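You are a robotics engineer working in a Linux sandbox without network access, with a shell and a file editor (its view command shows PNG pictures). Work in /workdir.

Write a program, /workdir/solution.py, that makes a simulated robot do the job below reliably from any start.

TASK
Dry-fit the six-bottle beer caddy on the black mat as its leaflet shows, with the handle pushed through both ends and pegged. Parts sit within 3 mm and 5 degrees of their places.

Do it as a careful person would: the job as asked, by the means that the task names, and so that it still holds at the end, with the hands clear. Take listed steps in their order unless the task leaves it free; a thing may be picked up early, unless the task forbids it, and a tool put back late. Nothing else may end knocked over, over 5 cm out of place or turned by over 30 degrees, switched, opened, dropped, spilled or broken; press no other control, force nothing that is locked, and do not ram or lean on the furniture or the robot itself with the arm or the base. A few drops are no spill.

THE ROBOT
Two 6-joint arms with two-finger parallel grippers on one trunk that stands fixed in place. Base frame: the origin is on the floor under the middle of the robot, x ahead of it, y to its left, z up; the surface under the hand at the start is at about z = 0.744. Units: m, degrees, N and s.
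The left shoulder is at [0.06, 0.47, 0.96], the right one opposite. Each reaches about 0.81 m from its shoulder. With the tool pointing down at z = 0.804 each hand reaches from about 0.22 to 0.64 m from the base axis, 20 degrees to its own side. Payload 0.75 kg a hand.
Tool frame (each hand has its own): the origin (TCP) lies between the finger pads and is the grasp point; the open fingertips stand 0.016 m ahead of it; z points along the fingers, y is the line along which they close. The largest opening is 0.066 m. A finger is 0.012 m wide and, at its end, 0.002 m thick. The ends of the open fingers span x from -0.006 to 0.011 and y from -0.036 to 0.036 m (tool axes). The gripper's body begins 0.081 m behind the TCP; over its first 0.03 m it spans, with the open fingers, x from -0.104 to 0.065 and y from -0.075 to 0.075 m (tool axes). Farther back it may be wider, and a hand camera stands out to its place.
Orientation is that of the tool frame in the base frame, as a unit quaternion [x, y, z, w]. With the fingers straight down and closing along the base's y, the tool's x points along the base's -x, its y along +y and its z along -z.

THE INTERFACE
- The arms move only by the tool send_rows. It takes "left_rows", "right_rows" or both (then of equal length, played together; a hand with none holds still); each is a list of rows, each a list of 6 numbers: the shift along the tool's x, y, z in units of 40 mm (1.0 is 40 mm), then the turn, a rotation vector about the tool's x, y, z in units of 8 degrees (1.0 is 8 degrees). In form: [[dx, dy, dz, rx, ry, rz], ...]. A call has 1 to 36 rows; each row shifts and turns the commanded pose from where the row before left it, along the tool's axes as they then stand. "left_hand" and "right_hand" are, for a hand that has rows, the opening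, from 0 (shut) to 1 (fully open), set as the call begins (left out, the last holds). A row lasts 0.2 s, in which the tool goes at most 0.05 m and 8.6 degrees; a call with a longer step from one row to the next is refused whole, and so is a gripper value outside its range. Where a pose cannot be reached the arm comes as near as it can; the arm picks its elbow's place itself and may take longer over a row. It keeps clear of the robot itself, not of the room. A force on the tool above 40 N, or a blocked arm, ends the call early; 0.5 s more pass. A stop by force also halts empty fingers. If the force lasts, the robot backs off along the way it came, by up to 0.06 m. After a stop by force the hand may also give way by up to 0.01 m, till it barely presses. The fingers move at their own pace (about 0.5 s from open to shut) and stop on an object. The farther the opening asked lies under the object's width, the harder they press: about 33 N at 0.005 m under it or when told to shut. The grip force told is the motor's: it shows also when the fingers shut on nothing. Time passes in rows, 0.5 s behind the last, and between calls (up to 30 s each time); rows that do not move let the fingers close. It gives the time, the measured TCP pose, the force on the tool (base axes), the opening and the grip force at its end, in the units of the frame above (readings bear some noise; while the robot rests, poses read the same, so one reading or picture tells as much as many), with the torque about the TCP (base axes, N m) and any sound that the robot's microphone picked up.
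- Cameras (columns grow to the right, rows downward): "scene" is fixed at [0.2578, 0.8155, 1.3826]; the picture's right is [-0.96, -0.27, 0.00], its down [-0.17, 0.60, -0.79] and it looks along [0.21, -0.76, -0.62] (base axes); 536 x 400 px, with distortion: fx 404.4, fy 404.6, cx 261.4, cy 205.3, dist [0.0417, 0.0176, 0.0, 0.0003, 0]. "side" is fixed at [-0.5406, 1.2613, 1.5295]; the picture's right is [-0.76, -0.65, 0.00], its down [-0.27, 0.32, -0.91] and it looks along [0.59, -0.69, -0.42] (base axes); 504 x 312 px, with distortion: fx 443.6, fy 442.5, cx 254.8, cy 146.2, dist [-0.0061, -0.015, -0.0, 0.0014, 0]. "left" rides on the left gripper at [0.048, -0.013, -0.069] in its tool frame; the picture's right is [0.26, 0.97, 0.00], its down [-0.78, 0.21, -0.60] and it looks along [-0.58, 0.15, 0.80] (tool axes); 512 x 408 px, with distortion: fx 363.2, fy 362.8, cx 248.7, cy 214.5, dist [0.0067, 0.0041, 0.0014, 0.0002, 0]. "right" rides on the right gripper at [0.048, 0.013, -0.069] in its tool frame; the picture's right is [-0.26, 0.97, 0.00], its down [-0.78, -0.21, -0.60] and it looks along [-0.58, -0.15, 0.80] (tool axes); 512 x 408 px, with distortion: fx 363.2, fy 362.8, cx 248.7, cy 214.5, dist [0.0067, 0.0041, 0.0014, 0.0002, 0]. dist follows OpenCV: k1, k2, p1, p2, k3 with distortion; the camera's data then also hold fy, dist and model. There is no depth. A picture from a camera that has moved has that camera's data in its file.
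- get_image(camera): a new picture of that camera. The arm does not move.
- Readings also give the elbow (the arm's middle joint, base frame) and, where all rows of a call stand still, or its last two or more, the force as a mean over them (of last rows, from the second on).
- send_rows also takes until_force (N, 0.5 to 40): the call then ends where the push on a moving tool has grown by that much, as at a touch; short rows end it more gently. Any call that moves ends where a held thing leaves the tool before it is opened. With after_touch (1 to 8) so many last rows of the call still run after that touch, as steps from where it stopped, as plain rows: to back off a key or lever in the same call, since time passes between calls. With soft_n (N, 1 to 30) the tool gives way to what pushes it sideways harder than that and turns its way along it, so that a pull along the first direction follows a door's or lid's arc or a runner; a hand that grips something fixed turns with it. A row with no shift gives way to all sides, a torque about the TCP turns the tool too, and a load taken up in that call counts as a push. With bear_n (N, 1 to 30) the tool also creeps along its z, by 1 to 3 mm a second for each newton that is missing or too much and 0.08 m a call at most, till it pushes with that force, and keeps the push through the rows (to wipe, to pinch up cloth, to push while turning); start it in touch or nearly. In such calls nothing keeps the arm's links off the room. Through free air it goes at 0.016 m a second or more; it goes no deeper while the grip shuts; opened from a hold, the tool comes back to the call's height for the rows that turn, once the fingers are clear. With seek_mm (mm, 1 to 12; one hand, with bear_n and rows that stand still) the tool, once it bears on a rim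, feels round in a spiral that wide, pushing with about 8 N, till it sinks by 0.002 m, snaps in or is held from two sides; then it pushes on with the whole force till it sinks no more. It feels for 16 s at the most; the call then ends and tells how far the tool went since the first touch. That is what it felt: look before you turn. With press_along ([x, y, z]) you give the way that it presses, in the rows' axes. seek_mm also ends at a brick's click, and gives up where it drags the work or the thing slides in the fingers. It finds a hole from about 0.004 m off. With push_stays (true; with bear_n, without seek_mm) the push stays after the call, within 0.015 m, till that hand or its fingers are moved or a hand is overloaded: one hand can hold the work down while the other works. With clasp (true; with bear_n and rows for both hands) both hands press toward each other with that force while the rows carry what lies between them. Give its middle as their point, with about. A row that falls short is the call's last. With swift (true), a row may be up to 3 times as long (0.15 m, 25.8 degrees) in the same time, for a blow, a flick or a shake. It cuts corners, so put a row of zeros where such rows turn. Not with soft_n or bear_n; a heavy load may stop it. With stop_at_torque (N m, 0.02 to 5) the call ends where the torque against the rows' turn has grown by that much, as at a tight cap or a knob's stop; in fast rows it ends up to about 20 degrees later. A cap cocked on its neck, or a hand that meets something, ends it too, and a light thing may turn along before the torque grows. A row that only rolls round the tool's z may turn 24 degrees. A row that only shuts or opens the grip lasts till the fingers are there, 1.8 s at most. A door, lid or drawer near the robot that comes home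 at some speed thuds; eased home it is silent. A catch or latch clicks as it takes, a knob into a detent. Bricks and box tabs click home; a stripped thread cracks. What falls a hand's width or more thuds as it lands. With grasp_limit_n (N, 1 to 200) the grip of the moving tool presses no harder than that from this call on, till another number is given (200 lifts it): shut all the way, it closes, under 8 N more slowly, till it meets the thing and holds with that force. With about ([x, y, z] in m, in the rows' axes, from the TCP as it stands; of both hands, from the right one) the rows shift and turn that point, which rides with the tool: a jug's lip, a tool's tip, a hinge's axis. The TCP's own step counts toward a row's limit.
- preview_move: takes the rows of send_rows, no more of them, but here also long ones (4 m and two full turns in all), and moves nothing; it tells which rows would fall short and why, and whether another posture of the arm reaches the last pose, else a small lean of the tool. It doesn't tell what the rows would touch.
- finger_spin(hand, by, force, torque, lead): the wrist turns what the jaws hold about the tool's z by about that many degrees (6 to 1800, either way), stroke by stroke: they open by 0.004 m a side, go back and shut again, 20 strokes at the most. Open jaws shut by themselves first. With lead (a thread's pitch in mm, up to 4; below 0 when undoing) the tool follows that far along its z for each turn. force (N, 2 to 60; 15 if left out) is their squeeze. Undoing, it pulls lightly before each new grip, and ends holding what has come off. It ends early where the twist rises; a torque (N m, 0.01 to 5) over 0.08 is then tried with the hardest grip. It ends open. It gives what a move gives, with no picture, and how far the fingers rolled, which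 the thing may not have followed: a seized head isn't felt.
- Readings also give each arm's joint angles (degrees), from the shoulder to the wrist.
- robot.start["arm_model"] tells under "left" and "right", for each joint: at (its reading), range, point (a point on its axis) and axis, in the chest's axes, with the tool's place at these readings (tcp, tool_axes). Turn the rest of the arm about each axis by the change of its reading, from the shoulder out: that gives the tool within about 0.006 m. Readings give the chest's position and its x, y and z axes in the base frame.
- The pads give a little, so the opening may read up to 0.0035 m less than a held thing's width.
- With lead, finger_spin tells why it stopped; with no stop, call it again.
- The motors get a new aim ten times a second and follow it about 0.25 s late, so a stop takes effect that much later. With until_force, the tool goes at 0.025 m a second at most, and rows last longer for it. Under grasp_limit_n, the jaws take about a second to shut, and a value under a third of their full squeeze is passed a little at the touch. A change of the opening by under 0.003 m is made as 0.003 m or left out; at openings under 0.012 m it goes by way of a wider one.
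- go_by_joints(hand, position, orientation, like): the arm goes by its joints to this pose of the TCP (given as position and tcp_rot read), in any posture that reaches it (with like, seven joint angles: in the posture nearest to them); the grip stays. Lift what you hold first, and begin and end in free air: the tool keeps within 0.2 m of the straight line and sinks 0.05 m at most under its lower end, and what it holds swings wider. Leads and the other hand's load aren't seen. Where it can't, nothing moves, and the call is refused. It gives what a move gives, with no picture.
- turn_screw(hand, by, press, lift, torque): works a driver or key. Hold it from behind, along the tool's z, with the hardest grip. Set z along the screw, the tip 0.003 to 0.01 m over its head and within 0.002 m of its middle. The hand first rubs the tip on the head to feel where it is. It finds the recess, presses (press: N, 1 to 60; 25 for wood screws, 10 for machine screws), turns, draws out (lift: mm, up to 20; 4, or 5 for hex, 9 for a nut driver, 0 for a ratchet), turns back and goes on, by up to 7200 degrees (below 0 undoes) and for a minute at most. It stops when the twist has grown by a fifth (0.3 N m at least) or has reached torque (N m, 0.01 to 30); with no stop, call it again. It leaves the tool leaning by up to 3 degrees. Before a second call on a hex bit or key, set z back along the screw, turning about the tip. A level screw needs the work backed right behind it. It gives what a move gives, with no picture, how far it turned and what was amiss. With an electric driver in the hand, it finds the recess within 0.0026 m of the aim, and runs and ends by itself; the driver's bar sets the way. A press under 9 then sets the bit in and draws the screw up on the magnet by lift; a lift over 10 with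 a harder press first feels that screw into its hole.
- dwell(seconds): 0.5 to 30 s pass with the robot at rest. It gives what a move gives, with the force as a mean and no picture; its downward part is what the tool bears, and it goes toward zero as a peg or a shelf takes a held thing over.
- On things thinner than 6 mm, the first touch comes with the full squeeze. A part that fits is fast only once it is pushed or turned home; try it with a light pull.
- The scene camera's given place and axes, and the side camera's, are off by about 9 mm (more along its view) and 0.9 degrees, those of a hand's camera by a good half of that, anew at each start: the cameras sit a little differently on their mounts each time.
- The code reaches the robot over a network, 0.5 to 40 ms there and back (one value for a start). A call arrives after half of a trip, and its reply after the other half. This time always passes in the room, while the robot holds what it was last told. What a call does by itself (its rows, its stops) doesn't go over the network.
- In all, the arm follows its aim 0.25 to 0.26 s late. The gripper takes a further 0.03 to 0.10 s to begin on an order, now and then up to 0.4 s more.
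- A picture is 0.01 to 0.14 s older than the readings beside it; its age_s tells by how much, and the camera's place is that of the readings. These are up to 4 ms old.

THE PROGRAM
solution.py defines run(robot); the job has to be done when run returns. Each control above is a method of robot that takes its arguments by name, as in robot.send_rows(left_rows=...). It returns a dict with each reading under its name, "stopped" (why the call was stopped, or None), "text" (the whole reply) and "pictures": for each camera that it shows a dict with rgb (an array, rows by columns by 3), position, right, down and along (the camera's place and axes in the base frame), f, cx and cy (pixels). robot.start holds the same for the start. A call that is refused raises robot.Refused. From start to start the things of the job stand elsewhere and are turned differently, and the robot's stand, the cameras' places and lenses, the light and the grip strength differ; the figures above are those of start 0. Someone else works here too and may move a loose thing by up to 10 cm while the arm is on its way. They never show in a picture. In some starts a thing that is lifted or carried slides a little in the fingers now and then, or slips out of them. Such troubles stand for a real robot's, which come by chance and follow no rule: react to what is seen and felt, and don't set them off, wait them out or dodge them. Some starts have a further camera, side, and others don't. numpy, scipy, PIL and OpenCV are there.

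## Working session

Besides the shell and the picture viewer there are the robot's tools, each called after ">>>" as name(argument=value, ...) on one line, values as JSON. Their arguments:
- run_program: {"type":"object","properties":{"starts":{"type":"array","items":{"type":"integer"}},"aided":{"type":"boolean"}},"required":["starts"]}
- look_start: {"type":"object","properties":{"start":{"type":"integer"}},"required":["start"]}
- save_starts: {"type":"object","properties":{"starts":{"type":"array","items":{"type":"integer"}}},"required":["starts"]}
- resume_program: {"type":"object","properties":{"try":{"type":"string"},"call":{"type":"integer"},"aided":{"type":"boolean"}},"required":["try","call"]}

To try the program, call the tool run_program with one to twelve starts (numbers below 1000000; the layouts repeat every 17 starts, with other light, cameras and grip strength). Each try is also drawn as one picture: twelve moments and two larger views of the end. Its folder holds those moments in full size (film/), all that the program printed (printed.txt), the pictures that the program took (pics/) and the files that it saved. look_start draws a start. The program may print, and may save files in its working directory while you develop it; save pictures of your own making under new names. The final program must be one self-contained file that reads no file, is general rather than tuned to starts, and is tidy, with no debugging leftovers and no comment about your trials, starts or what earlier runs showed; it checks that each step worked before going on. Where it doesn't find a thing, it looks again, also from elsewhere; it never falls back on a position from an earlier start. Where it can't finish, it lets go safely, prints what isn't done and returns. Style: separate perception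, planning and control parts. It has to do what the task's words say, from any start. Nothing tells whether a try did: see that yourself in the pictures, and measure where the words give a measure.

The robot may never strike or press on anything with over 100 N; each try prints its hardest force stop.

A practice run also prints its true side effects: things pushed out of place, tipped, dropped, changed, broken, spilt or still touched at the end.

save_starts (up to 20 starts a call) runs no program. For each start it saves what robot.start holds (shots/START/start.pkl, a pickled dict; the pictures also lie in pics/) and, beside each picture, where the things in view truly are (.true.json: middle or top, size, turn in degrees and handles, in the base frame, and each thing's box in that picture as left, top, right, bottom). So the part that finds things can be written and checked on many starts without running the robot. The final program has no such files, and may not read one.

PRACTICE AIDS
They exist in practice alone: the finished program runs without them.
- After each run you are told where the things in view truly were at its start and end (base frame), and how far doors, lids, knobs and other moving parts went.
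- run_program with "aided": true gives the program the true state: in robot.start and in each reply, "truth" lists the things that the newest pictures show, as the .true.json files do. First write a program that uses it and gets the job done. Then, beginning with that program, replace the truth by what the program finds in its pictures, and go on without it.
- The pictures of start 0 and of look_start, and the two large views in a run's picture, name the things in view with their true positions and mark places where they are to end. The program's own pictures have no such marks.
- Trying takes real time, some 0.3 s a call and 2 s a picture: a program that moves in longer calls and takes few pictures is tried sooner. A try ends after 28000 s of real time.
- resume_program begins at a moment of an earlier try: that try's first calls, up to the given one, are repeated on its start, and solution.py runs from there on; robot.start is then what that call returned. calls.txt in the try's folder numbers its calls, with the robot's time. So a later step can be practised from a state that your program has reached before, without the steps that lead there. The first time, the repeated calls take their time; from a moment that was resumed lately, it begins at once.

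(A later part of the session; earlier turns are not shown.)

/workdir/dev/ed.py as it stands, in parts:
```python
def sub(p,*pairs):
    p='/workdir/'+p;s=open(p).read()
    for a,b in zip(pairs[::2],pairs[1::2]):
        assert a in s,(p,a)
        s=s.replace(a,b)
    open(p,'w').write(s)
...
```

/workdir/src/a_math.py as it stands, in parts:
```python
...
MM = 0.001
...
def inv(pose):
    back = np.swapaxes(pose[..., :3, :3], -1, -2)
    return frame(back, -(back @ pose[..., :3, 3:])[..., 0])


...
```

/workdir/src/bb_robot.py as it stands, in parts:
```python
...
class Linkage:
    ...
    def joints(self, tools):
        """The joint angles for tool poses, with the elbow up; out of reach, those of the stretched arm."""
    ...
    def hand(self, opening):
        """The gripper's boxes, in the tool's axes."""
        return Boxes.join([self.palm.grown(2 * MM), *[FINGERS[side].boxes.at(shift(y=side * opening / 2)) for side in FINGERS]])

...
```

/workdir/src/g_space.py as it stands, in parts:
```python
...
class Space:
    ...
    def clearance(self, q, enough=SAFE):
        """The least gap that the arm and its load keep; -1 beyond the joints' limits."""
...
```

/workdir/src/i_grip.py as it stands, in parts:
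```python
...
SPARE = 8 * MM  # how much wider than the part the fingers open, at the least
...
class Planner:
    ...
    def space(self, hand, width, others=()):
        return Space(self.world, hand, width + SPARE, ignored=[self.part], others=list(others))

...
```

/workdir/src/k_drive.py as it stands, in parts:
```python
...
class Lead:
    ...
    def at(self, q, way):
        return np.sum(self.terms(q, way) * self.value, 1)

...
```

```bash
cd /workdir; cat src/i_grip.py src/j_look.py
```

```text
# ---------------------------------------------------------------- planning: grips and hand-overs

class Pinch:
    """Grips across one pair of a part's faces, as tool poses in the part's axes. Its twins give further ones."""

    def __init__(self, kind, axis, width, centres, cost=0.0):
        self.width, self.cost = width * MM, cost
        flips, angles = grid([0, np.pi], np.arange(0, 360, 7.5) * DEG)
        turns = np.roll(np.eye(3), axis - 1, 0) @ rz(flips) @ ry(angles)
        poses = frame(turns, np.array(centres)[:, None] * MM - turns @ PAD).reshape(-1, 4, 4)
        gripper = Linkage("left").hand(self.width + 2 * MM)
        palm = Linkage("left").palm.grown(8 * MM)
        self.poses = poses[Boxes.join([gripper, palm]).at(poses).clearance(kind.shape.boxes, MM) > 0]


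def flat(xs, zs):
    return [(x, 0, z) for x in xs for z in zs]


def slat_pinches(kind):
    return [Pinch(kind, 1, 12, flat((0, 18, 55, 75, 97), (0,)) + flat((0, 18, 55, 75), (7,))),
            Pinch(kind, 1, 5.8, flat((114, 125.5), (-2,)), 0.3), Pinch(kind, 2, 26, flat((0, 50, 95), (0,)), 1)]


PINCHES = {
    FLOOR: [Pinch(FLOOR, 0, 13.6, [(125.2, 0, -3)])],
    PANEL: [Pinch(PANEL, 1, 12, flat((0, 16, 32), (100, 130, 160)) + flat((0, 14), (190,)) + flat((55,), (60, 90))),
            Pinch(PANEL, 0, 55, flat((0,), (214,)), 2)],
    LONG: [Pinch(LONG, 1, 6, flat((0, 12, 23, 49, 62, 78, 95), (66, 50)))],
    SHORT: [Pinch(SHORT, 1, 6, flat((0, 20, 40, 57), (61, 48)))],
    PALE: slat_pinches(PALE), RED: slat_pinches(RED),
    RAIL: [Pinch(RAIL, 1, 32, flat((0, 40, 80, 105, 126.5), (0,))),
           Pinch(RAIL, 2, 11, [(x, y, 0) for x in (0, 50, 90, 125) for y in (0, 8)], 0.3)],
    HANDLE: [Pinch(HANDLE, 1, 18, flat((0, 50, 100, 138), (0,))), Pinch(HANDLE, 2, 18, flat((0, 50, 100, 140), (0,)))],
    PEG: [Pinch(PEG, 1, 15, flat((0,), (7, 13, 19))), Pinch(PEG, 1, 8, flat((0,), (-13,)), 1.5)]}
SPARE = 8 * MM  # how much wider than the part the fingers open, at the least


class Hold:
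    """One hand's grip on a part."""

    def __init__(self, hand, grip, width, cost=0.0, fitting=None):
        self.hand, self.grip, self.width, self.cost, self.fitting = hand, grip, width, cost, fitting
        self.pose = None  # of the part when the hand takes it over from the other
        self.twin = None  # the turn of the part's axes that the fitting takes


def width_across(kind, grip):
    """How wide the part is between the fingers of a grip."""
    pinches = PINCHES[kind]
    tips = (kind.twins @ grip @ frame(place=PAD))[:, None]
    apart = [np.min(norm((tips - pinch.poses @ frame(place=PAD))[..., :3, :] * [0, 0.05, 0, 1]).sum(-1)) for pinch in pinches]
    return pinches[int(np.argmin(apart))].width


def shortfall(value, enough):
    return np.where(value < 0, np.inf, np.clip(1 - value / enough, 0, 1) ** 2)


def strain(kind, poses, grips):
    """The cost of the twist that a part's weight puts on the fingers."""
    tools = poses @ grips
    lever = poses[..., :3, :3] @ kind.centre + poses[..., :3, 3] - tools[..., :3, 3] - tools[..., :3, :3] @ PAD
    torque = np.einsum("...ji,...j->...i", tools[..., :3, :3], np.cross(lever, -kind.weight * EZ))
    return np.sum((torque / [0.04, 0.08, 0.08]) ** 2, -1)


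class Planner:
    """Chooses how a part gets from where it is into its place."""

    BACK = np.array([12, 30, 55, 85]) * MM
    WAYS = np.array([ry(angle * DEG) @ -EZ for angle in (0, 30, -30, 60, -60)])

    HAND_OVER = 3.0
    GRACE = 1.0 * MM  # by how much the boxes may overlap for a grip that is already taken

    def __init__(self, world, part, fittings):
        self.world, self.part, self.kind, self.fittings = world, part, part.kind, fittings
        self.rng = np.random.default_rng()
        self.expected = 0.0

    def space(self, hand, width, others=()):
        return Space(self.world, hand, width + SPARE, ignored=[self.part], others=list(others))

    @staticmethod
    def rate(space, tools, grace=0.0):
        """The cost of rows of tool poses that follow each other."""
        q, clear = space.reach(tools, 12 * MM)
        return 4 * shortfall(clear + grace, 12 * MM) + 3 * shortfall(space.linkage.leeway(q).min(-1), 12 * DEG)

    def exits(self, space, tools, grips, grace=0.0):
        """For each tool pose the best straight way of the open fingers off the part, and its cost."""
        steps = frame(place=self.WAYS[:, None] * self.BACK[:, None])
        lines = tools[:, None, None] @ steps
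        costs = self.rate(space, np.concatenate([np.broadcast_to(tools[:, None, None], lines[:, :, :1].shape), lines], 2), grace)
        free = space.gripper.at(grips[:, None] @ steps[:, -1]).clearance(self.kind.shape.boxes, 25 * MM)
        costs = 0.5 * costs + 2 * shortfall(free, 25 * MM) + 0.3 * (1 + self.WAYS[:, 2])
        best = np.argmin(costs, 1)
        return lines[np.arange(len(best)), best], costs[np.arange(len(best)), best]

    def options(self, hand, poses, end=0):
        """The cost of each twin of each grip, for a part that goes through the poses to where it rests."""
        out = []
        for pinch in PINCHES[self.kind]:
            space, grips = self.space(hand, pinch.width), self.kind.twins[:, None] @ pinch.poses
            costs = pinch.cost + strain(self.kind, poses[-1], grips) + 0.5 * (end * grips[..., 0, 3] > 0.01)
            costs[space.linkage.leeway(space.linkage.joints(poses[-1] @ grips)) < 0] = np.inf
            good = np.isfinite(costs)
            costs[good] += np.where(space.reach((poses[-1] @ grips[good])[:, None], MM)[1] > 0, 0, np.inf)
            good = np.isfinite(costs)
            costs[good] += self.rate(space, poses @ grips[good][:, None])
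            good = np.isfinite(costs) & (costs <= costs.min(0) + 0.3)
            costs[good] += self.exits(space, poses[-1] @ grips[good], grips[good])[1]
            out.append(np.where(good, costs, np.inf))
        return np.hstack(out)

    def lift(self):
        """The part's poses from where it is free of its neighbours down to where it rests."""
        poses = moved(self.part.pose, np.arange(0.025, 0.3, 0.015)[:, None] * EZ)
        others = Boxes.join([body.boxes for body in self.world.present() if body is not self.part])
        free = self.kind.shape.boxes.at(poses).clearance(others, 15 * MM) >= 15 * MM
        return np.array([*poses[np.argmax(free)::-2], self.part.pose])

    def holds(self, hand, costs, fitting=None):
        """The grips that have a finite cost, each with its best twin, by their number."""
        pinches = [(pinch, pose) for pinch in PINCHES[self.kind] for pose in pinch.poses]
        twins = np.argmin(costs, 0)
        return {k: Hold(hand, self.kind.twins[twin] @ pinches[k][1], pinches[k][0].width, costs[twin, k], fitting)
                for k, twin in enumerate(twins) if np.isfinite(costs[twin, k])}

    def last_holds(self, hand):
        """For each grip with which the hand can fit the part, the hold in the best fitting."""
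        found = {}
        for fitting in self.fittings:
            costs = self.options(hand, fitting.outline(), fitting.end) + fitting.cost
            for k, hold in self.holds(hand, costs, fitting).items():
                if k not in found or hold.cost < found[k].cost:
                    found[k] = hold
        return found

    def present_hold(self):
        """The hold in which the part is, with the best fitting that it allows and the twin of the part that this takes."""
        hand = self.part.parent
        hold, grips = Hold(hand, inv(self.part.value), hand.opening, np.inf), self.kind.twins @ inv(self.part.value)
        hold.width = width_across(self.kind, hold.grip)
        space = self.space(hand, hold.width)
        for fitting in self.fittings:
            poses = fitting.outline()
            costs = (fitting.cost + 0.5 * (fitting.end * grips[:, 0, 3] > 0.01) + strain(self.kind, poses[-1], grips)
                     + self.rate(space, poses @ grips[:, None], self.GRACE) + self.exits(space, poses[-1] @ grips, grips, self.GRACE)[1])
            if costs.min() < hold.cost:
                hold.cost, hold.fitting, hold.twin = costs.min(), fitting, self.kind.twins[np.argmin(costs)]
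        return hold

    def few(self, holds, count):
        """Some good holds, of differing sorts."""
        return sorted(holds, key=lambda hold: hold.cost + self.rng.exponential(1.5))[:count]

    def pairs(self, givers, takers):
        """Pairs of holds that leave each other room, with their cost, the cheapest first."""
        found = []
        for taker in takers:
            grips = self.kind.twins[self.rng.permutation(len(self.kind.twins))[:6]] @ taker.grip
            fingers = taker.hand.linkage.hand(taker.width + 2 * SPARE).at(grips)
            for giver in givers:
                room = fingers.clearance(giver.hand.linkage.hand(giver.width + SPARE).at(giver.grip), 30 * MM)
                costs = giver.cost + taker.cost + 3 * shortfall(room - 3 * MM, 27 * MM)
                found += [(cost, giver, Hold(taker.hand, grip, taker.width, taker.cost, taker.fitting))
                          for cost, grip in zip(costs, grips) if np.isfinite(cost)]
        return sorted(found, key=lambda pair: pair[0])

    def meeting(self, giver, taker):
        """The cost and the part's pose for handing it from one hold to the other."""
        count = 1500
        turns = np.vstack([rz(self.rng.uniform(-np.pi, np.pi, count)) @ rx(self.rng.normal(0, 0.1, count)),
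                           Rotation.random(count, self.rng).as_matrix()])
        middle = (giver.grip[:3, 3] + taker.grip[:3, 3]) / 2
        places = self.rng.uniform([0.3, -0.1, 0.93], [0.48, 0.1, 1.15], (len(turns), 3))
        poses = frame(turns, places - turns @ middle)
        ready = taker.grip @ shift(z=-self.BACK[-1])
        qs = [hold.hand.linkage.joints(poses @ grip) for hold, grip in ((giver, giver.grip), (taker, taker.grip), (taker, ready))]
        costs = (2 * shortfall(np.min([giver.hand.linkage.leeway(q) for q in qs], 0) - 4 * DEG, 25 * DEG)
                 + 0.5 * (strain(self.kind, poses, giver.grip) + strain(self.kind, poses, taker.grip))
                 + 0.05 * np.sum((qs[0] - giver.hand.q) ** 2, 1) + 0.05 * np.sum(qs[1][:, 3:] ** 2, 1))
        for k in np.argsort(costs)[:8]:
            if np.isfinite(costs[k]):
                arms = [Space.arm_of(hold.hand, q[k], hold.width + SPARE, 0) for hold, q in zip((giver, taker), qs)]
                loaded = Space(self.world, giver.hand, load=(self.part, inv(giver.grip)), others=[taker.hand.linkage.links(qs[1][k])])
                taking = self.space(taker.hand, taker.width, [giver.hand.linkage.links(qs[0][k])])
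                if min(loaded.clearance(qs[0][k], 0.04), taking.clearance(qs[1][k], 0.04)) >= 0.04:
                    ways = [self.exits(self.space(hold.hand, hold.width, [arm]), (poses[k] @ hold.grip)[None], hold.grip[None])[1][0]
                            for hold, arm in zip((giver, taker), arms[::-1])]
                    if np.isfinite(sum(ways)):
                        return costs[k] + sum(ways) / 2, poses[k]
        return np.inf, None

    def hand_over(self, pairs, tries=12):
        """The cheapest of the first pairs that can meet: its cost and its two holds."""
        best = (np.inf, [])
        for number, (cost, giver, taker) in enumerate(pairs[:8 * tries]):
            if cost + self.HAND_OVER > best[0] or (number >= tries and best[1]):
                break
            more, taker.pose = self.meeting(giver, taker)
            best = min(best, (cost + more + self.HAND_OVER, [giver, taker]), key=lambda plan: plan[0])
        return best

    def plan(self):
        """The holds through which the part passes; the last one fits it. If it is held, the first is the present one."""
        hands = self.world.hands.values()
        if isinstance(self.part.parent, Hand):
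            present = self.present_hold()
            plans = [(present.cost, [present])]
            if present.cost < self.expected + 3:
                return [present]
            firsts = {hand: {-1: Hold(hand, present.grip, present.width)} if hand is present.hand else {} for hand in hands}
        else:
            firsts, plans = {hand: self.holds(hand, self.options(hand, self.lift())) for hand in hands}, []
        lasts = {hand: self.last_holds(hand) for hand in hands}
        for hand in hands:
            plans += [(first.cost + lasts[hand][k].cost, [first]) for k, first in firsts[hand].items() if k in lasts[hand]]
        for hand in hands:
            other = self.world.other(hand)
            least = sum(min((hold.cost for hold in holds.values()), default=np.inf) for holds in (firsts[hand], lasts[other]))
            if least + self.HAND_OVER < min((cost for cost, _ in plans), default=np.inf):
                plans.append(self.hand_over(self.pairs(self.few(firsts[hand].values(), 10), self.few(lasts[other].values(), 14))))
        if not any(np.isfinite(cost) for cost, _ in plans):
            plans = [self.by_way_of(self.world.other(hand), firsts[hand], lasts[hand]) for hand in hands]
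        cost, holds = min(plans, key=lambda plan: plan[0])
        if not np.isfinite(cost):
            raise Trouble(f"no way was found to bring the {self.kind.name} into its place")
        self.expected = min(hold.cost for each in lasts.values() for hold in each.values())
        return holds

    def by_way_of(self, helper, firsts, lasts):
        """A plan in which one hand changes its grip while the helper holds the part."""
        costs = np.hstack([pinch.cost + strain(self.kind, np.eye(4), pinch.poses) for pinch in PINCHES[self.kind]])
        middles = self.few(self.holds(helper, costs[None]).values(), 60)
        onward = [(middle, self.hand_over(self.pairs([middle], self.few(lasts.values(), 4)), 1)[0]) for middle in middles[:30] if lasts]
        takers = [Hold(helper, middle.grip, middle.width, cost) for middle, cost in onward if np.isfinite(cost)]
        return self.hand_over(self.pairs(self.few(firsts.values(), 6), takers))


# ---------------------------------------------------------------- planning: where to look from

class Question:
    """How a frame stands against others. Each term is another frame, a pose, and the tolerance in its axes."""

    def __init__(self, world, frame_, *terms):
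        self.world, self.frame, self.terms = world, frame_, terms
        self.point = terms[0][1][:3, 3]
        roots = [each.root for each in (frame_, *[term[0] for term in terms]) if isinstance(each, Body)]
        self.bodies = [body for body in world.present() if body.root in roots and norm(body.pose[:3, 3] - self.point) < 0.35]

    def doubt(self, cov=None):
        """What is open of the answer, as a share of the tolerance."""
        rows = np.vstack([self.frame.against(other, at) / tolerance[:, None] for other, at, tolerance in self.terms])
        variances = np.sum(rows @ (self.world.belief.cov if cov is None else cov) * rows, 1)
        return np.sum(variances ** 2) ** 0.25


@contextmanager
def supposing(world, hand, q):
    """Lets the world be, for a while, as if the arm stood at these joint angles."""
    saved, read = world.belief.save(), hand.parent.read
    hand.move(hand.reading_for(q))
    try:
        yield
    finally:
        world.belief.restore(saved)
        hand.parent.read = read


class Lookout:
    """Finds the posture from which a hand's camera tells the most."""

    def __init__(self, world, hand):
        self.world, self.hand, self.camera = world, hand, world.cameras[hand.name]
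        self.rng = np.random.default_rng()

    def eyes(self, point, ranges, number=8000):
        """Camera poses all around a point that look at it."""
        sights = unit(self.rng.normal(size=(number, 3)))
        sights[:, 2] = 0.1 - np.abs(sights[:, 2])
        along = unit(sights + self.rng.normal(0, 0.12, (number, 3)))
        right = unit(np.cross(along, self.rng.normal(size=(number, 3))))
        return frame(np.stack([right, np.cross(along, right), along], 2), point - sights * self.rng.uniform(*ranges, (number, 1)))

    def postures(self, space, eyes, point, count):
        """Free postures for some of the camera poses, rather those that are near the point and have it in plain sight."""
        q = self.hand.linkage.joints(eyes @ inv(self.camera.value))
        rows = np.flatnonzero(self.hand.linkage.leeway(q) > 4 * DEG)[:1200]
        rows = rows[space.clearance(q[rows]) >= 0.8 * space.SAFE]
        screens = Boxes.join([Space.arm_of(self.world.other(self.hand), margin=0), *[body.boxes for body in self.world.present()]])
        places = eyes[rows, :3, 3]
        ends = point + 0.02 * unit(places - point)
        hidden = [screens.entry(place, end[None])[0] < 1 for place, end in zip(places[:300], ends)]
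        costs = (space.length(self.hand.q, q[rows]) * 0.5 + 4 * norm(places - point) + self.rng.exponential(0.4, len(rows)))[:300]
        return q[rows[np.argsort(costs + 0.7 * np.array(hidden))[:count]]]

    def promise(self, question):
        """The doubt that a picture from the present posture would leave."""
        sighting = Sighting(self.world, self.hand.name, self.world.pictures[self.hand.name])
        seen = sighting.stretches(question.bodies, spacing=24, margin=15)
        if len(seen) < 3:
            return question.doubt()
        return question.doubt(self.world.belief.narrowed(seen.rows, sighting.worth(seen, 0.7)))

    def best(self, space, question):
        """The best posture for a question, and the doubt that it leaves."""
        found = [(np.log(self.promise(question)), self.hand.q)] if space.clearance(self.hand.q) >= 0.6 * space.SAFE else []
        eyes = self.eyes(question.point, (0.13, 0.38))
        for count in (20, 12):
            for q in self.postures(space, eyes, question.point, count):
                effort = 0.1 + 0.15 * space.length(self.hand.q, q)
                with supposing(self.world, self.hand, q):
                    found.append((np.log(self.promise(question)) + effort, q))
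            if not found:
                raise Trouble("there is no place to look from")
            found.sort(key=lambda each: each[0])
            steps = self.rng.normal(size=(150, 6)) * spread(25, 8)
            eyes = self.hand.linkage.tool(found[0][1]) @ self.camera.value @ frame(Rotation.from_rotvec(steps[:, 3:]).as_matrix(), steps[:, :3])
        return found[0][1], np.exp(found[0][0])
```

```bash
cd /workdir; cat src/k_drive.py src/l_crew.py src/m_work.py
```

```text
# ---------------------------------------------------------------- control: moving the soft arms

class Lead:
    """How far each joint's command has to run ahead of the joint, learnt as the arm moves.

    Its terms: friction against the joint's way, sag under the arm's weight and under the load, a bias, and a local rest."""

    LOCAL = np.array([0.05, 0.15, 0.15, 0.12, 0.12, 0.1]) * DEG

    def __init__(self, linkage):
        self.linkage = linkage
        self.value = np.array([[0.15, 0, 0, 0], [0.81, -0.1, -0.25, -0.27], [0.4, -0.05, -0.3, -0.09],
                               [0.13, -0.69, -1.5, 0], [0.12, -0.25, -1, -0.1], [0.1, 0, -1.5, 0]]) * DEG
        doubt = np.array([[0.07, 0, 0, 0.08], [0.2, 0.04, 0.15, 0.2], [0.15, 0.06, 0.2, 0.2],
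                          [0.07, 0.3, 1, 0.15], [0.07, 0.25, 0.7, 0.15], [0.07, 0, 1, 0.15]]) * DEG
        self.value = np.c_[self.value, np.zeros(6)]
        self.cov = np.array([np.diag(np.square(row)) for row in np.c_[doubt, self.LOCAL]])
        self.way, self.q = np.zeros(6), np.zeros(6)
        self.load = (0.0, np.zeros(3))  # its weight, and its centre in the tool's axes

    def kept(self, q):
        return np.exp(-norm(q - self.q) / 0.7)

    def terms(self, q, way):
        centre = apply(self.linkage.tool(q), self.load[1])
        load = -self.load[0] * np.r_[EZ, np.cross(centre, EZ)] @ self.linkage.screws(q)
        return np.c_[way, self.linkage.loads(q), load, np.ones(6), np.full(6, self.kept(q))]

    def at(self, q, way):
        return np.sum(self.terms(q, way) * self.value, 1)

    def learn(self, q, way, lead, joints):
        kept, self.q = self.kept(q), q
        self.value[:, -1] *= kept
        self.cov[:, -1] *= kept
        self.cov[:, :, -1] *= kept
        self.cov[:, -1, -1] += (1 - kept ** 2) * self.LOCAL ** 2
        for j, terms in zip(np.flatnonzero(joints), self.terms(q, way)[joints]):
            gain = self.cov[j] @ terms / (terms @ self.cov[j] @ terms + (0.06 * DEG) ** 2)
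            self.value[j] += gain * np.clip(lead[j] - terms @ self.value[j], -0.7 * DEG, 0.7 * DEG)
            self.cov[j] -= np.outer(gain, terms @ self.cov[j])


class Drive:
    """Moves one arm so that its tool truly gets to where it is sent."""

    def __init__(self, robot, world, hand):
        self.robot, self.world, self.hand, self.linkage = robot, world, hand, hand.linkage
        self.lead = Lead(hand.linkage)
        self.aim = self.linkage.tool(hand.parent.read)
        self.synced = False

    def sync(self):
        """Sets the commanded pose outright, since rows only tell changes to it."""
        self.aim = self.linkage.tool(self.hand.parent.read + self.lead.at(self.hand.parent.read, np.zeros(6)))
        reply = self.robot.go_by_joints(hand=self.hand.name, position=self.aim[:3, 3].tolist(),
                                        orientation=Rotation.from_matrix(self.aim[:3, :3]).as_quat().tolist(),
                                        like=np.insert(self.hand.parent.read / DEG, 2, 0).tolist())
        self.world.follow(reply)
        self.synced = True

    def send(self, aims, opening=None, **options):
        """Plays rows through commanded poses."""
        rows = []
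        for aim in aims:
            step = gap(self.aim, aim)
            count = int(max(norm(step[:3]) / 0.049, norm(step[3:]) / (8.5 * DEG))) + 1
            for k in range(count):
                pose = blend(self.aim, aim, 1 / (count - k))
                rows.append((gap(self.aim, pose) / spread(40, 8)).tolist())
                self.aim = pose
        if opening is not None:
            options[self.hand.name + "_hand"] = float(np.clip(opening / FULL_OPEN, 0, 1))
        for first in range(0, len(rows), 36):
            reply = self.robot.send_rows(**{self.hand.name + "_rows": rows[first:first + 36]}, **options)
            self.world.follow(reply)
            if reply["stopped"]:
                self.aim, self.synced = self.linkage.tool(self.hand.parent.read), False
                raise Trouble(f"the {self.hand.name} arm was stopped: {reply['stopped']}")

    def play(self, path, opening=None, free=True):
        """Leads the joints through true angles, one set for each row."""
        part = self.world.held(self.hand)
        self.lead.load = (part.kind.weight, apply(part.value, part.kind.centre)) if part and part.kind is not FLOOR else (0.0, np.zeros(3))
        begin = last = self.hand.parent.read
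        command, way, aims = self.linkage.joints(self.aim), self.lead.way, []
        travelled = np.zeros(6)
        for q in path:
            read = self.hand.reading_for(q)
            moving = np.abs(read - last) > np.where(np.sign(read - last) == way, 0.02, 0.06) * DEG
            turned = moving & (np.sign(read - last) != way)
            travelled = np.where(turned, 0, travelled) + np.abs(read - last) * moving
            way, last = np.where(moving, np.sign(read - last), way), np.where(moving, read, last)
            command = np.where(moving, read + self.lead.at(read, way), command)
            aims.append(self.linkage.tool(command))
        self.lead.way = way
        self.send(aims, opening)
        read = self.hand.parent.read
        if free and self.synced:
            self.lead.learn(read, way, command - read, (travelled > 0.04 * DEG) & (np.abs(read - begin) > 0.04 * DEG))

    def travel(self, space, corners, opening=None):
        """Goes through free air along a route."""
        if not self.synced and space.clearance(self.hand.q) >= 0.6 * space.SAFE:
            self.sync()
        self.play(space.paced(corners), opening)

    def glide(self, poses, pace=8 * MM, opening=None, free=True):
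        """Goes in straight lines through tool poses, by so much in each row."""
        line, last = [], self.hand.pose
        for pose in poses:
            step = gap(last, pose)
            count = int(max(norm(step[:3]), norm(step[3:]) * 0.2) / pace) + 1
            line += [blend(last, pose, (k + 1) / count) for k in range(count)]
            last = pose
        self.play(self.linkage.joints(np.array(line + line[-1:])), opening, free)

    def settle(self, pose, at, tolerance, tries=4):
        """Trims the tool to a pose, within a tolerance at the pose 'at'. Shoulder and elbow turn back only if they must."""
        for _ in range(tries):
            miss = gap(np.eye(4), inv(at) @ pose @ inv(self.hand.pose) @ at) / tolerance
            if np.abs(miss).max() < 1:
                return True
            rows = adjoint(inv(at)) @ self.linkage.screws(self.hand.q) / tolerance[:, None]
            choices = []
            for stiff in ((), (1,), (2,), (1, 2)):
                ease = np.where(np.isin(np.arange(6), stiff), 1e-4, 0.7) * DEG
                step = np.linalg.solve(rows.T @ rows + np.diag(ease ** -2), rows.T @ miss)
                back = (step * self.lead.way < -0.01 * DEG)[1:3]
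                choices.append((np.abs(rows @ step - miss).max() + 0.6 * back.sum(), step))
            self.play([self.hand.q + min(choices, key=lambda choice: choice[0])[1]] * 2)
        return False

    def grip(self, opening, **options):
        self.send([self.aim], opening, **options)


# ---------------------------------------------------------------- control: both arms and the cameras

class Crew:
    """Takes pictures and moves the arms, keeping each out of the other's way."""

    RESTS = np.array([20, -22, 108, 0, 80, 20]) * DEG

    def __init__(self, robot, world):
        self.robot, self.world = robot, world
        self.drives = {hand: Drive(robot, world, hand) for hand in world.hands.values()}
        self.album = []

    def look(self, name):
        sighting = Sighting(self.world, name, Picture(self.robot.get_image(camera=name)["pictures"][name]))
        sighting.absorb()
        self.album = self.album[-11:] + [sighting]
        return sighting

    def space(self, hand, opening=None, others=None):
        part = self.world.held(hand)
        return Space(self.world, hand, opening, part and (part, part.value), others=others)

    def sweep(self, hand, tools, opening=None):
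        """The room that an arm and its load take in some tool poses."""
        part = self.world.held(hand)
        return ([Space.arm_of(hand, q, opening) for q in hand.linkage.joints(tools)]
                + ([part.shape.boxes.at(tool @ part.value).grown(8 * MM) for tool in tools] if part else []))

    def rest(self, hand):
        if norm(hand.q - self.RESTS) > 0.1:
            space = self.space(hand)
            self.drives[hand].travel(space, space.route(hand.q, self.RESTS))

    def go(self, hand, q, opening=None, further=()):
        """Brings an arm to joint angles. The other, if it is idle, first makes room for that and for further tool poses."""
        other = self.world.other(hand)
        room = self.sweep(hand, np.array([hand.linkage.tool(q), *further]), opening)
        if not self.world.held(other) and Space.arm_of(other).clearance(Boxes.join(room), 0.02) < 0.01:
            self.rest(other)
        space = self.space(hand, opening and max(opening, hand.opening))
        try:
            corners = space.route(hand.q, q, patience=150)
        except Trouble:
            if not self.world.held(other):
                self.rest(other)
            space = self.space(hand, opening and max(opening, hand.opening))
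            corners = space.route(hand.q, q)
        self.drives[hand].travel(space, corners, opening)

    def post(self, watcher, question, others=()):
        """The posture from which an idle arm answers a question best, clear of further boxes."""
        opening, watcher.opening = watcher.opening, FULL_OPEN
        try:
            space = self.space(watcher, others=[Space.arm_of(self.world.other(watcher)), *others])
            return Lookout(self.world, watcher).best(space, question)[0]
        finally:
            watcher.opening = opening

    def stand(self, watcher, q):
        if norm(watcher.q - q) > DEG or watcher.opening < FULL_OPEN - 5 * MM:
            self.go(watcher, q, FULL_OPEN)


# ---------------------------------------------------------------- control: taking, handing over and fitting a part

class Handling:
    """Brings one part into one place."""

    SLIDE = spread((0.7, 0.2, 0.7), (0.4, 1.2, 0.4))  # how a part may shift between the pads when it is pushed

    def __init__(self, crew, part, place, fittings):
        self.crew, self.world, self.part, self.place = crew, crew.world, part, place
        self.planner = Planner(crew.world, part, fittings)

    @property
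    def pads(self):
        return self.part.parent.pose @ frame(place=PAD)

    def look(self, hand):
        """Takes a picture, and looks for the part nearby if it is not where it was thought to be."""
        sighting = self.crew.look(hand.name)
        if sighting.evidence[self.part].against:
            held = isinstance(self.part.parent, Hand)
            if not (sighting.regain(self.part, spread((6, 1, 6), (2, 6, 2)), self.pads) if held
                    else sighting.regain(self.part, spread((8, 8, 1), (1, 1, 4)))):
                return None
        return sighting

    def way_off(self, hand, grip, width):
        """A straight way of the fingers off the part, as tool poses in its axes, and how wide they can open on it."""
        pose, others = self.part.pose, [Space.arm_of(self.world.other(hand), margin=0)]
        lines, _ = self.planner.exits(self.planner.space(hand, width, others), (pose @ grip)[None], grip[None], Planner.GRACE)
        q = hand.linkage.joints(np.array([pose @ grip, *lines[0]]))
        widths = width + np.array([0, 6, 12, 20]) * MM
        room = np.array([self.planner.space(hand, each, others).clearance(q, 8 * MM).min() for each in widths])
        return inv(pose) @ lines[0], widths[room >= room[0] - 0.5 * MM][-1] + SPARE

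    def take(self, hold):
        """Shuts a hand on the part, wherever that rests or is held."""
        part, hand, drive = self.part, hold.hand, self.crew.drives[hold.hand]
        line, opening = self.way_off(hand, hold.grip, hold.width)
        q = hand.linkage.joints(part.pose @ line[-1])
        wide = self.crew.space(hand, FULL_OPEN, []).clearance(q) > 15 * MM
        self.crew.go(hand, q, FULL_OPEN if wide else opening, part.pose @ np.array([hold.grip, line[1]]))
        tolerance = spread(1.0, 1.5)
        self.look(hand)
        drive.glide(part.pose @ line[-2::-1], 12 * MM, opening)
        at = part.pose @ hold.grip @ frame(place=PAD)
        if Question(self.world, part, (hand, at, tolerance)).doubt() > 1:
            self.look(hand)
        drive.glide([part.pose @ hold.grip], 5 * MM)
        drive.settle(part.pose @ hold.grip, at, spread((1.5, 1, 1), 1.5), 2)
        drive.grip(0)
        if not hold.width - 4.5 * MM < hand.opening < hold.width + 2.5 * MM:
            raise Trouble(f"the fingers missed the {part.kind.name}")
        part.attach(hand)
        part.disturb(spread((0.5, 4, 0.5), (3, 0.7, 3)), self.pads)
        misses = gap(np.eye(4), inv(self.pads) @ hand.pose @ inv(hold.grip) @ inv(part.pose) @ self.pads)
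        part.constrain(hand, self.pads, misses, spread((np.inf, 0.4, np.inf), (1, np.inf, 1)))

    def pick(self, hold):
        rise = self.planner.lift()[0][:3, 3] - self.part.pose[:3, 3]
        self.take(hold)
        self.crew.drives[hold.hand].glide([moved(hold.hand.pose, rise)], 10 * MM)
        self.part.disturb(self.SLIDE, self.pads)

    def carry(self, pose, further=()):
        hand = self.part.parent
        self.crew.go(hand, hand.linkage.joints(pose @ inv(self.part.value)), further=[each @ inv(self.part.value) for each in further])

    def leave(self, hand, width):
        """Opens the fingers and draws them off the part."""
        line, opening = self.way_off(hand, inv(self.part.pose) @ hand.pose, width)
        self.crew.drives[hand].grip(opening)
        self.crew.drives[hand].glide(self.part.pose @ line[:3], 12 * MM)

    def hand_over(self, giver, taker):
        self.carry(taker.pose, [taker.pose])
        self.take(taker)
        self.leave(giver.hand, giver.width)
        self.part.disturb(self.SLIDE, self.pads)

    def move(self, poses, pace, free=True):
        self.crew.drives[self.part.parent].glide(np.array(poses) @ inv(self.part.value), pace, free=free)

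    def question(self, fitting, stage):
        support, point = fitting.mates[stage.mate]
        at, ignored = fitting.seat(stage.mate) @ frame(place=point), np.full(3, np.inf)
        return Question(self.world, self.part, (support, at, np.r_[stage.tolerance[:3], ignored]),
                        (self.world.floor, at, np.r_[ignored, stage.tolerance[3:]]))

    def watch(self, fitting, stage):
        """Brings the idle hand's camera to where it will see the start of a stage best."""
        hand = self.part.parent
        start = fitting.seat(stage.mate) @ stage.path[0] @ inv(self.part.value)
        room = self.crew.sweep(hand, np.array([hand.pose, fitting.seat(stage.mate) @ stage.path[-1] @ inv(self.part.value)]))
        with supposing(self.world, hand, hand.linkage.joints(start)):
            q = self.crew.post(self.world.other(hand), self.question(fitting, stage), room)
        self.crew.stand(self.world.other(hand), q)

    def line_up(self, fitting, stage):
        """Brings the part to the start of a stage, as exactly as that needs."""
        hand = self.part.parent
        watcher = self.world.other(hand)
        self.watch(fitting, stage)
        self.look(watcher)
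        self.move([fitting.seat(stage.mate) @ stage.path[0]], 8 * MM)
        for eye in (watcher, hand):
            if self.question(fitting, stage).doubt() > 1:
                self.look(eye)
        at = self.question(fitting, stage).terms[0][1]
        self.crew.drives[hand].settle(fitting.seat(stage.mate) @ stage.path[0] @ inv(self.part.value), at, stage.tolerance * 1.2)

    def stroke(self, fitting, stage):
        """Moves the part along a stage's path. Tells whether it got there."""
        support, point = fitting.mates[stage.mate]
        self.move(fitting.seat(stage.mate) @ np.array(stage.path[1:]), 2 * MM if stage.tolerance is not None else 6 * MM, free=False)
        self.part.disturb(self.SLIDE, self.pads)
        self.jostle(0.5)
        self.look(self.world.other(self.part.parent))
        seat = fitting.seat(stage.mate)
        miss = local(seat, apply(self.part.pose @ inv(stage.path[-1]), point)) - point
        self.miss = miss
        return -miss @ stage.way < stage.slack

    def jostle(self, share):
        """Allows for what a touch may have done to the caddy."""
        self.world.floor.disturb(share * spread((0.6, 0.6, 0), (0, 0, 0.3)))
        for part in self.world.fitted():
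            if part is not self.world.floor:
                part.disturb(share * spread(0.2, (0.6, 0.1, 0.1)))

    def tip_up(self, hand, seat, width):
        """Leads a leaning part upright between the loosened fingers."""
        pads = apply(hand.pose, PAD)
        self.crew.drives[hand].grip(width + 5 * MM)
        self.crew.drives[hand].glide([moved(hand.pose, apply(seat @ inv(self.part.pose), pads) - pads)], 3 * MM)
        self.crew.drives[hand].grip(width + 25 * MM)
        self.part.reset(seat, spread(0.5, (3, 0.3, 0.4)))

    def drag(self, hand, target):
        """Takes the floor by one end and brings that end to where it is in the target pose."""
        floor, drive = self.part, self.crew.drives[hand]
        holds = self.planner.holds(hand, self.planner.options(hand, floor.pose[None]))
        if not holds:
            return
        hold = min(holds.values(), key=lambda each: each.cost)
        end = apply(hold.grip, PAD)
        if norm((apply(floor.pose, end) - apply(target, end))[:2]) < 1.5 * MM:
            return
        self.take(hold)
        along = np.sign(end[0]) * (apply(target, end) - apply(floor.pose, end * [-1.05, 1, 1]))
        turn = about(apply(floor.pose, end), rz(np.arctan2(along[1], along[0]) - heading(floor.pose)))
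        height, tool = floor.pose[2, 3], moved(turn @ hand.pose, (apply(target, end) - apply(floor.pose, end)) * [1, 1, 0])
        drive.glide([moved(hand.pose, 5 * MM * EZ), moved(tool, 5 * MM * EZ)], 2 * MM, free=False)
        for _ in range(3):
            miss = (tool[:3, 3] - hand.pose[:3, 3]) * [1, 1, 0]
            if norm(miss) > 0.8 * MM:
                drive.send([moved(drive.aim, miss * share) for share in (0.5, 1, 1)])
        drive.glide([tool], 2 * MM, free=False)
        floor.attach(self.world.bench)
        floor.reset(frame(rz(heading(floor.pose)), (*floor.pose[:2, 3], height)), spread((2, 2, 0.3), (0.1, 0.1, 1)))
        self.leave(hand, hold.width)
        self.crew.stand(hand, self.crew.post(hand, Question(self.world, floor, (self.world.mat, floor.pose, spread(1, 0.3)))))
        self.look(hand)

    def fit(self, hold):
        part, fitting, hand = self.part, hold.fitting, hold.hand
        part.relabel(inv(hold.twin))
        outline = fitting.outline()
        self.carry(outline[0], outline[1::2])
        for number in range(len(fitting.stages(0))):
            for wiggle in (2, 2.5, 3, 3.5):
                stage = fitting.stages(wiggle)[number]
                if stage.tolerance is not None:
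                    self.line_up(fitting, stage)
                if self.stroke(fitting, stage):
                    break
                self.move([fitting.seat(stage.mate) @ stage.path[0]], 6 * MM, free=False)
            else:
                raise Trouble(f"the {part.kind.name} does not go in")
        part.attach(self.world.floor)
        part.place = self.place
        if abs(part.value[2, 1]) > np.sin(5 * DEG):
            self.tip_up(hand, fitting.seat(), hold.width)
        self.leave(hand, hold.width)
        part.reset(self.world.floor.pose @ self.place, spread(0.5, (1.5, 0.3, 0.4)))
        self.look(self.world.other(hand))

    def run(self):
        while True:
            holds = self.planner.plan()
            if self.part.parent is not holds[0].hand:
                self.pick(holds[0])
            elif len(holds) > 1:
                self.hand_over(*holds)
            else:
                return self.fit(holds[0])
```

```bash
cd /workdir; cat dev/trace.py dev/ex5.py dev/lib.py dev/ed.py build.py; cat dev/cfg
```

```text
# ---- development tracing (appended to solution.py for practice runs only)
import pickle,os,traceback,functools,sys
np.set_printoptions(precision=2,suppress=True,linewidth=200)
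LOG=open('log.txt','w');T0=time.time();STATE={'depth':0,'pic':0}
def say(*a): print('%4d %5.0f '%(STATE['rec'].n if 'rec' in STATE else 0,time.time()-T0)+'  '*STATE['depth']+' '.join(map(str,a)),file=LOG,flush=True)
class Rec:
    def __init__(s,robot,n=0): s.robot=robot;s.start=robot.start;s.Refused=robot.Refused;s.n=n;s.wait=0;s.last=robot.start;STATE['rec']=s
    def __getattr__(s,n):
        if n.startswith('__'): raise AttributeError(n)
        def f(**k):
            t=time.time();r=getattr(s.robot,n)(**k);s.wait+=time.time()-t;s.n+=1
            if n!='get_image':
                s.last=r
                odd=[l for l in r['text'].split('\n') if l.strip() and not l.startswith(('clock','left_','right_','chest')) and 'joints allow' not in l]
                if odd or r['stopped']: say('TEXT',odd,r['stopped'])
            return r
        return f
    def __reduce__(s): return (int,())
def nm(b): return b.name if isinstance(b,Hand) else b.kind.name.replace(' ','_')+str(STATE['world'].parts(b.kind).index(b)) if getattr(b,'kind',None) else 'fix'
def sp(v): return (np.asarray(v)/spread(1,1)).round(1)
def wrap(cls,name,before=None,after=None):
    f=getattr(cls,name)
    @functools.wraps(f)
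    def g(self,*a,**k):
        if before: say(name,before(self,*a,**k));STATE['depth']+=1
        try: r=f(self,*a,**k)
        except Trouble as e: say(name,'TROUBLE',e);raise
        finally:
            if before: STATE['depth']-=1
        if after:
            m=after(self,r,*a,**k)
            if m is not None: say(name+' ->',m)
        return r
    setattr(cls,name,g)
def overlay(S,label):
    W=S.world;st=S.stretches(W.present()+list(W.hands.values()));s=2
    im=cv2.resize(S.picture.rgb[...,::-1].astype(np.uint8),None,fx=s,fy=s,interpolation=cv2.INTER_CUBIC)
    for i in range(len(st.pixel)):
        t=st.normal[i,::-1]*[1,-1]*st.length[i]*0.2
        a,b=[tuple(np.round((((st.pixel[i]+k*t)+0.5)*s-0.5)*16).astype(int)) for k in(1,-1)]
        cv2.line(im,a,b,(0,255,0),1,cv2.LINE_AA,4)
    cv2.putText(im,label,(4,30),0,1,(0,255,255),2);os.makedirs('ov',exist_ok=True);cv2.imwrite('ov/%s.jpg'%label,im)
def ev(S): return ' '.join('%s %d/%.2f%s'%(nm(b),e.amount[0],e.support[0],'!' if e.against else '') for b,e in S.evidence.items() if e.amount[0]>60 and b.kind)
def after_look(c,S,name):
    overlay(S,'%04d_%s'%(STATE['rec'].n,name));W=c.world;held=[W.held(h) for h in W.hands.values() if W.held(h)]
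    return name+' '+ev(S)+''.join(' | inhand %s'%inhand(p) for p in held)
def inhand(p):
    G=inv(p.value);return '%s'%sp(gap(STATE.get('grip',G)@frame(place=PAD),G@frame(place=PAD)))
def hdesc(h,pose):
    T=pose@h.grip;return '%s c%s tilt %.0f head %.0f q%s cost %.1f'%(h.hand.name,(apply(h.grip,PAD)/MM).round(0),np.arccos(-T[2,2])/DEG,np.arctan2(T[1,2],T[0,2])/DEG,(h.hand.linkage.joints(T)/DEG).round(0),h.cost)
def st_arm(d,pose=None):
    n=d.hand.name;r=STATE['rec'].last;e='' if pose is None else 'err %s %.1f'%(((d.hand.pose[:3,3]-pose[:3,3])/MM).round(1),norm(gap(pose,d.hand.pose)[3:])/DEG)
    return '%s %s lead %s F %s w %.1f'%(n,e,((d.linkage.joints(d.aim)-d.hand.parent.read)/DEG),np.round(r[n+'_contact_force']),r[n+'_gripper_width']*1000)
wrap(Crew,'look',None,after_look)
wrap(Sighting,'regain',None,lambda S,r,b,*a:(overlay(S,'%04d_regain'%STATE['rec'].n),nm(b),r)[1:])
wrap(Drive,'travel',None,lambda d,r,space,c,*a:'%d corners q%s '%(len(c),(c[-1]/DEG).round(0))+st_arm(d,d.linkage.tool(c[-1])))
wrap(Drive,'glide',None,lambda d,r,poses,*a,**k:st_arm(d,poses[-1]))
wrap(Drive,'settle',lambda d,pose,at,tol,*a:sp(gap(np.eye(4),inv(at)@pose@inv(d.hand.pose)@at)),lambda d,r,pose,at,tol,*a:(r,sp(gap(np.eye(4),inv(at)@pose@inv(d.hand.pose)@at))))
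wrap(Drive,'grip',None,lambda d,r,*a,**k:st_arm(d))
def _take(H,h): STATE['grip']=h.grip;return nm(H.part)+' '+hdesc(h,H.part.pose)
wrap(Handling,'take',_take,lambda H,r,h:inhand(H.part))
def _fit(H,h): STATE['grip']=h.twin@STATE.get('grip',h.grip);return nm(H.part)+' fitting %.1f '%h.fitting.cost+hdesc(h,h.fitting.outline()[-1]@h.twin)
wrap(Handling,'fit',_fit,lambda H,r,h:(sp(gap(H.place,H.part.value)),'floor',sp(gap(H.world.mat.pose@ON_MAT,H.world.floor.pose))))
wrap(Handling,'line_up',lambda H,f,s:'',lambda H,r,f,s:'doubt %.2f'%H.question(f,s).doubt())
wrap(Handling,'stroke',lambda H,f,s:'',lambda H,r,f,s:(r,(H.miss/MM).round(1)))
wrap(Handling,'drag',lambda H,h,t:h.name,lambda H,r,h,t:('floor',sp(gap(H.world.mat.pose@ON_MAT,H.world.floor.pose))))
def _send(d,r,aims,*a,**k):
    p=d.world.held(d.hand)
    with open('joints.pkl','ab') as f: pickle.dump((STATE['rec'].n,d.hand.name,np.array([d.linkage.joints(x) for x in aims]),d.hand.parent.read,d.lead.way,d.lead.terms(d.hand.parent.read,d.lead.way),STATE['rec'].last['clock'],STATE['rec'].last[d.hand.name+'_contact_force'],sys._getframe(2).f_locals.get('free')),f)
wrap(Drive,'send',None,_send)
wrap(Lookout,'best',None,lambda L,r,*a,**k:'%s promise %.2f'%(L.hand.name,r[1]))
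def checkpoint(obj,label):
    os.makedirs('ck',exist_ok=True);n=STATE['rec'].n;say('CHECKPOINT',label,n)
    class P(pickle.Pickler):
        def persistent_id(s,o):
            if isinstance(o,Rec): return 'rec'
            if isinstance(o,(Kind,Shape,type)):
                for k,v in globals().items():
                    if v is o and (k.isupper() or (isinstance(o,type) and o.__module__==Kind.__module__)): return k
                    if isinstance(v,Kind) and v.shape is o: return k+'.shape'
                for i,v in enumerate(RACKS):
                    if v is o: return 'RACKS[%d]'%i
                if o is Hand.Joints: return 'Hand.Joints'
            if isinstance(o,Sighting): return 'None'
            if isinstance(o,Picture): o.maps={}
    P(open('ck/%d.pkl'%n,'wb')).dump(obj)
def restore(path):
    class U(pickle.Unpickler):
        def persistent_load(s,k): return STATE['rec'] if k=='rec' else eval(k,globals())
    return U(open(path,'rb')).load()
def run(robot):
    cfg=eval(open('/workdir/dev/cfg').read());R=Rec(robot,cfg.get('call',0))
    try:
        if cfg.get('run'):
            C=restore('/workdir/runs/%s/ck/%d.pkl'%(cfg['run'],cfg['call']));W=STATE['world']=C.world;C.album=[]
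        else:
            W=STATE['world']=World(robot.start);W.furnish(shift(.552,-.002,.74))
            for h in HANDS: Sighting(W,h,W.pictures[h]).lay([W.hands[h]])
            for h in ('scene',*HANDS): Sighting(W,h,W.pictures[h]).absorb()
            for b,xy in zip(W.parts(PEG),[(.466,.426),(.676,.163)]): b.reset(shift(*xy,.766),spread((3,3,1),1));b.lost=False
            C=Crew(R,W)
            for h in ('right','left'): Handling(C,W.floor,None,[]).drag(W.hands[h],W.mat.pose@shift(x=-.001)@frame(rz(-3.8*DEG))@ON_MAT)
        todo=[(kind,fit,kind.places[i]) for kind,fit,idx in STEPS for i in idx]
        for kind,fit,place in todo[len(W.fitted())-1:cfg.get('until',16)]:
            checkpoint(C,kind.name)
            part=[b for b in W.parts(kind) if b.place is None][0]
            Handling(C,part,place,fit(W,place)).run()
        checkpoint(C,'end')
    except Exception: traceback.print_exc()
    print('calls',R.n,'wait %.0f total %.0f'%(R.wait,time.time()-T0))
import sys,json,glob,pickle,os
for f in sorted(glob.glob('/workdir/src/*.py')): exec(compile(open(f).read(),f,'exec'))
np.set_printoptions(precision=3,suppress=True,linewidth=170)
def loaddata(f):
    f=f[:-4] if f.endswith('.png') else f
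    d=json.load(open(f+'.json'));d['rgb']=cv2.imread(f+'.png')[...,::-1].copy();return d
def draw(pic,st,wt=None,s=1):
    im=cv2.resize(pic.rgb[...,::-1].astype(np.uint8),None,fx=s,fy=s,interpolation=cv2.INTER_CUBIC)
    for i in range(len(st.pixel)):
        t=st.normal[i,::-1]*[1,-1]*st.length[i]*0.3;c=(0,255,0) if wt is None or wt[i]>0.3 else (255,0,255)
        a,b=[tuple(np.round((((st.pixel[i]+k*t)+0.5)*s-0.5)*16).astype(int)) for k in(1,-1)]
        cv2.line(im,a,b,c,1,cv2.LINE_AA,4)
    return im
def wire(im,pic,cam,boxes,col=(0,255,255),s=1):
    C=np.array(np.meshgrid([-1,1],[-1,1],[-1,1],indexing='ij')).reshape(3,-1).T
    for T,h in zip(boxes.poses,boxes.halves):
        P=apply(T,C*h)
        for i in range(8):
            for b in (1,2,4):
                if i&b: continue
                L=local(cam,np.linspace(P[i],P[i|b],30));L=L[(L[:,2]>0.02)&(np.abs(L[:,:2]).max(1)<1.2*L[:,2])]
                if len(L)>1: cv2.polylines(im,[np.round((pic.project(L)+.5)*s*16-8).astype(np.int32)],False,col,1,cv2.LINE_AA,4)
    return im
def sheet(ims,cols,out):
    H=max(i.shape[0] for i in ims);W=max(i.shape[1] for i in ims);c=np.zeros((-(-len(ims)//cols)*H,cols*W,3),np.uint8)
    for k,i in enumerate(ims): c[k//cols*H:k//cols*H+i.shape[0],k%cols*W:k%cols*W+i.shape[1]]=i
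    cv2.imwrite(out,c)
def sub(p,*pairs):
    p='/workdir/'+p;s=open(p).read()
    for a,b in zip(pairs[::2],pairs[1::2]):
        assert a in s,(p,a)
        s=s.replace(a,b)
    open(p,'w').write(s)
def between(p,a,b,new):
    p='/workdir/'+p;s=open(p).read();i=s.index(a);j=s.index(b,i+1) if b else len(s)
    open(p,'w').write(s[:i]+new+s[j:])
# build.py [dev files...] -> solution.py
import sys,glob
src=''.join(open(f).read().rstrip('\n')+'\n' for f in sorted(glob.glob('src/*.py')))
if __name__=='__main__':
    for f in sys.argv[1:]: src+='\n\n'+open(f).read()
    open('solution.py','w').write(src);print(len(src.splitlines()),'lines')
dict(until=5)
```

```bash
cd /workdir; cat > /tmp/e.py <<'EOF'
exec(open('dev/ed.py').read())
sub('src/m_work.py','''        q = hand.linkage.joints(np.array([pose @ grip, *lines[0]]))
        widths = width + np.array([0, 6, 12, 20]) * MM
        room = np.array([self.planner.space(hand, each, others).clearance(q, 8 * MM).min() for each in widths])
        return inv(pose) @ lines[0], widths[room >= room[0] - 0.5 * MM][-1] + SPARE
''','''        tools = np.array([pose @ grip, *lines[0]])
        widths = width + np.array([0, 6, 12, 20]) * MM
        room = np.array([(self.planner.space(hand, each, others).clearance(hand.linkage.joints(tools), 8 * MM).min(),
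                          hand.linkage.hand(each + SPARE).at(tools).clearance(self.part.boxes, 3 * MM).min()) for each in widths])
        return inv(pose) @ lines[0], widths[np.all(room >= room[0] - 0.5 * MM, 1)][-1] + SPARE
''')
EOF
python3 /tmp/e.py; python3 build.py dev/trace.py dev/ex5.py; echo "dict(until=5)" > dev/cfg
```

```text
2390 lines
```

>>> run_program(starts=[2])

```text
start 2: the program ran to its end; ended at 281 s after 170 calls; force stops 0; side effects: none; picture: runs/010_start2/film.png
truly, at the start (base frame, m): caddy floor middle [0.552, -0.002, 0.751], turned -90.0 degrees; end panel middle [0.505, -0.332, 0.874], turned 0.0 degrees; pale slat middle [0.419, 0.395, 0.763], turned 0.0 degrees; red slat middle [0.419, 0.227, 0.763], turned 0.0 degrees; pale slat middle [0.419, 0.311, 0.763], turned 0.0 degrees; top rail middle [0.35, -0.002, 0.757], turned -90.0 degrees; short divider middle [0.505, -0.207, 0.781], turned 0.0 degrees; handle peg middle [0.466, 0.426, 0.766], turned 120.0 degrees; end panel middle [0.505, -0.395, 0.874], turned 0.0 degrees; pale slat middle [0.419, 0.353, 0.763], turned 0.0 degrees; red slat middle [0.419, 0.185, 0.763], turned 0.0 degrees; pale slat middle [0.419, 0.269, 0.763], turned 0.0 degrees; top rail middle [0.413, -0.002, 0.757], turned -88.0 degrees; short divider middle [0.505, -0.267, 0.781], turned 0.0 degrees; handle peg middle [0.676, 0.163, 0.766], turned -28.0 degrees; long divider middle [0.335, -0.292, 0.786], turned -90.0 degrees
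truly, at the end (base frame, m): caddy floor middle [0.552, -0.001, 0.751], turned -93.0 degrees; end panel middle [0.546, -0.113, 0.872], turned -3.0 degrees; pale slat middle [0.419, 0.395, 0.763], turned 0.0 degrees; red slat middle [0.419, 0.227, 0.763], turned 0.0 degrees; pale slat middle [0.419, 0.311, 0.763], turned 0.0 degrees; top rail middle [0.35, -0.002, 0.757], turned -90.0 degrees; short divider middle [0.549, -0.036, 0.795], turned -3.0 degrees; handle peg middle [0.466, 0.426, 0.766], turned 120.0 degrees; end panel middle [0.558, 0.111, 0.872], turned 177.0 degrees; pale slat middle [0.419, 0.353, 0.763], turned 0.0 degrees; red slat middle [0.419, 0.185, 0.763], turned 0.0 degrees; pale slat middle [0.419, 0.269, 0.763], turned 0.0 degrees; top rail middle [0.413, -0.002, 0.757], turned -88.0 degrees; short divider middle [0.554, 0.035, 0.795], turned -4.0 degrees; handle peg middle [0.676, 0.163, 0.766], turned -28.0 degrees; long divider middle [0.552, -0.001, 0.792], turned 87.0 degrees
calls 170 wait 118 total 137
```

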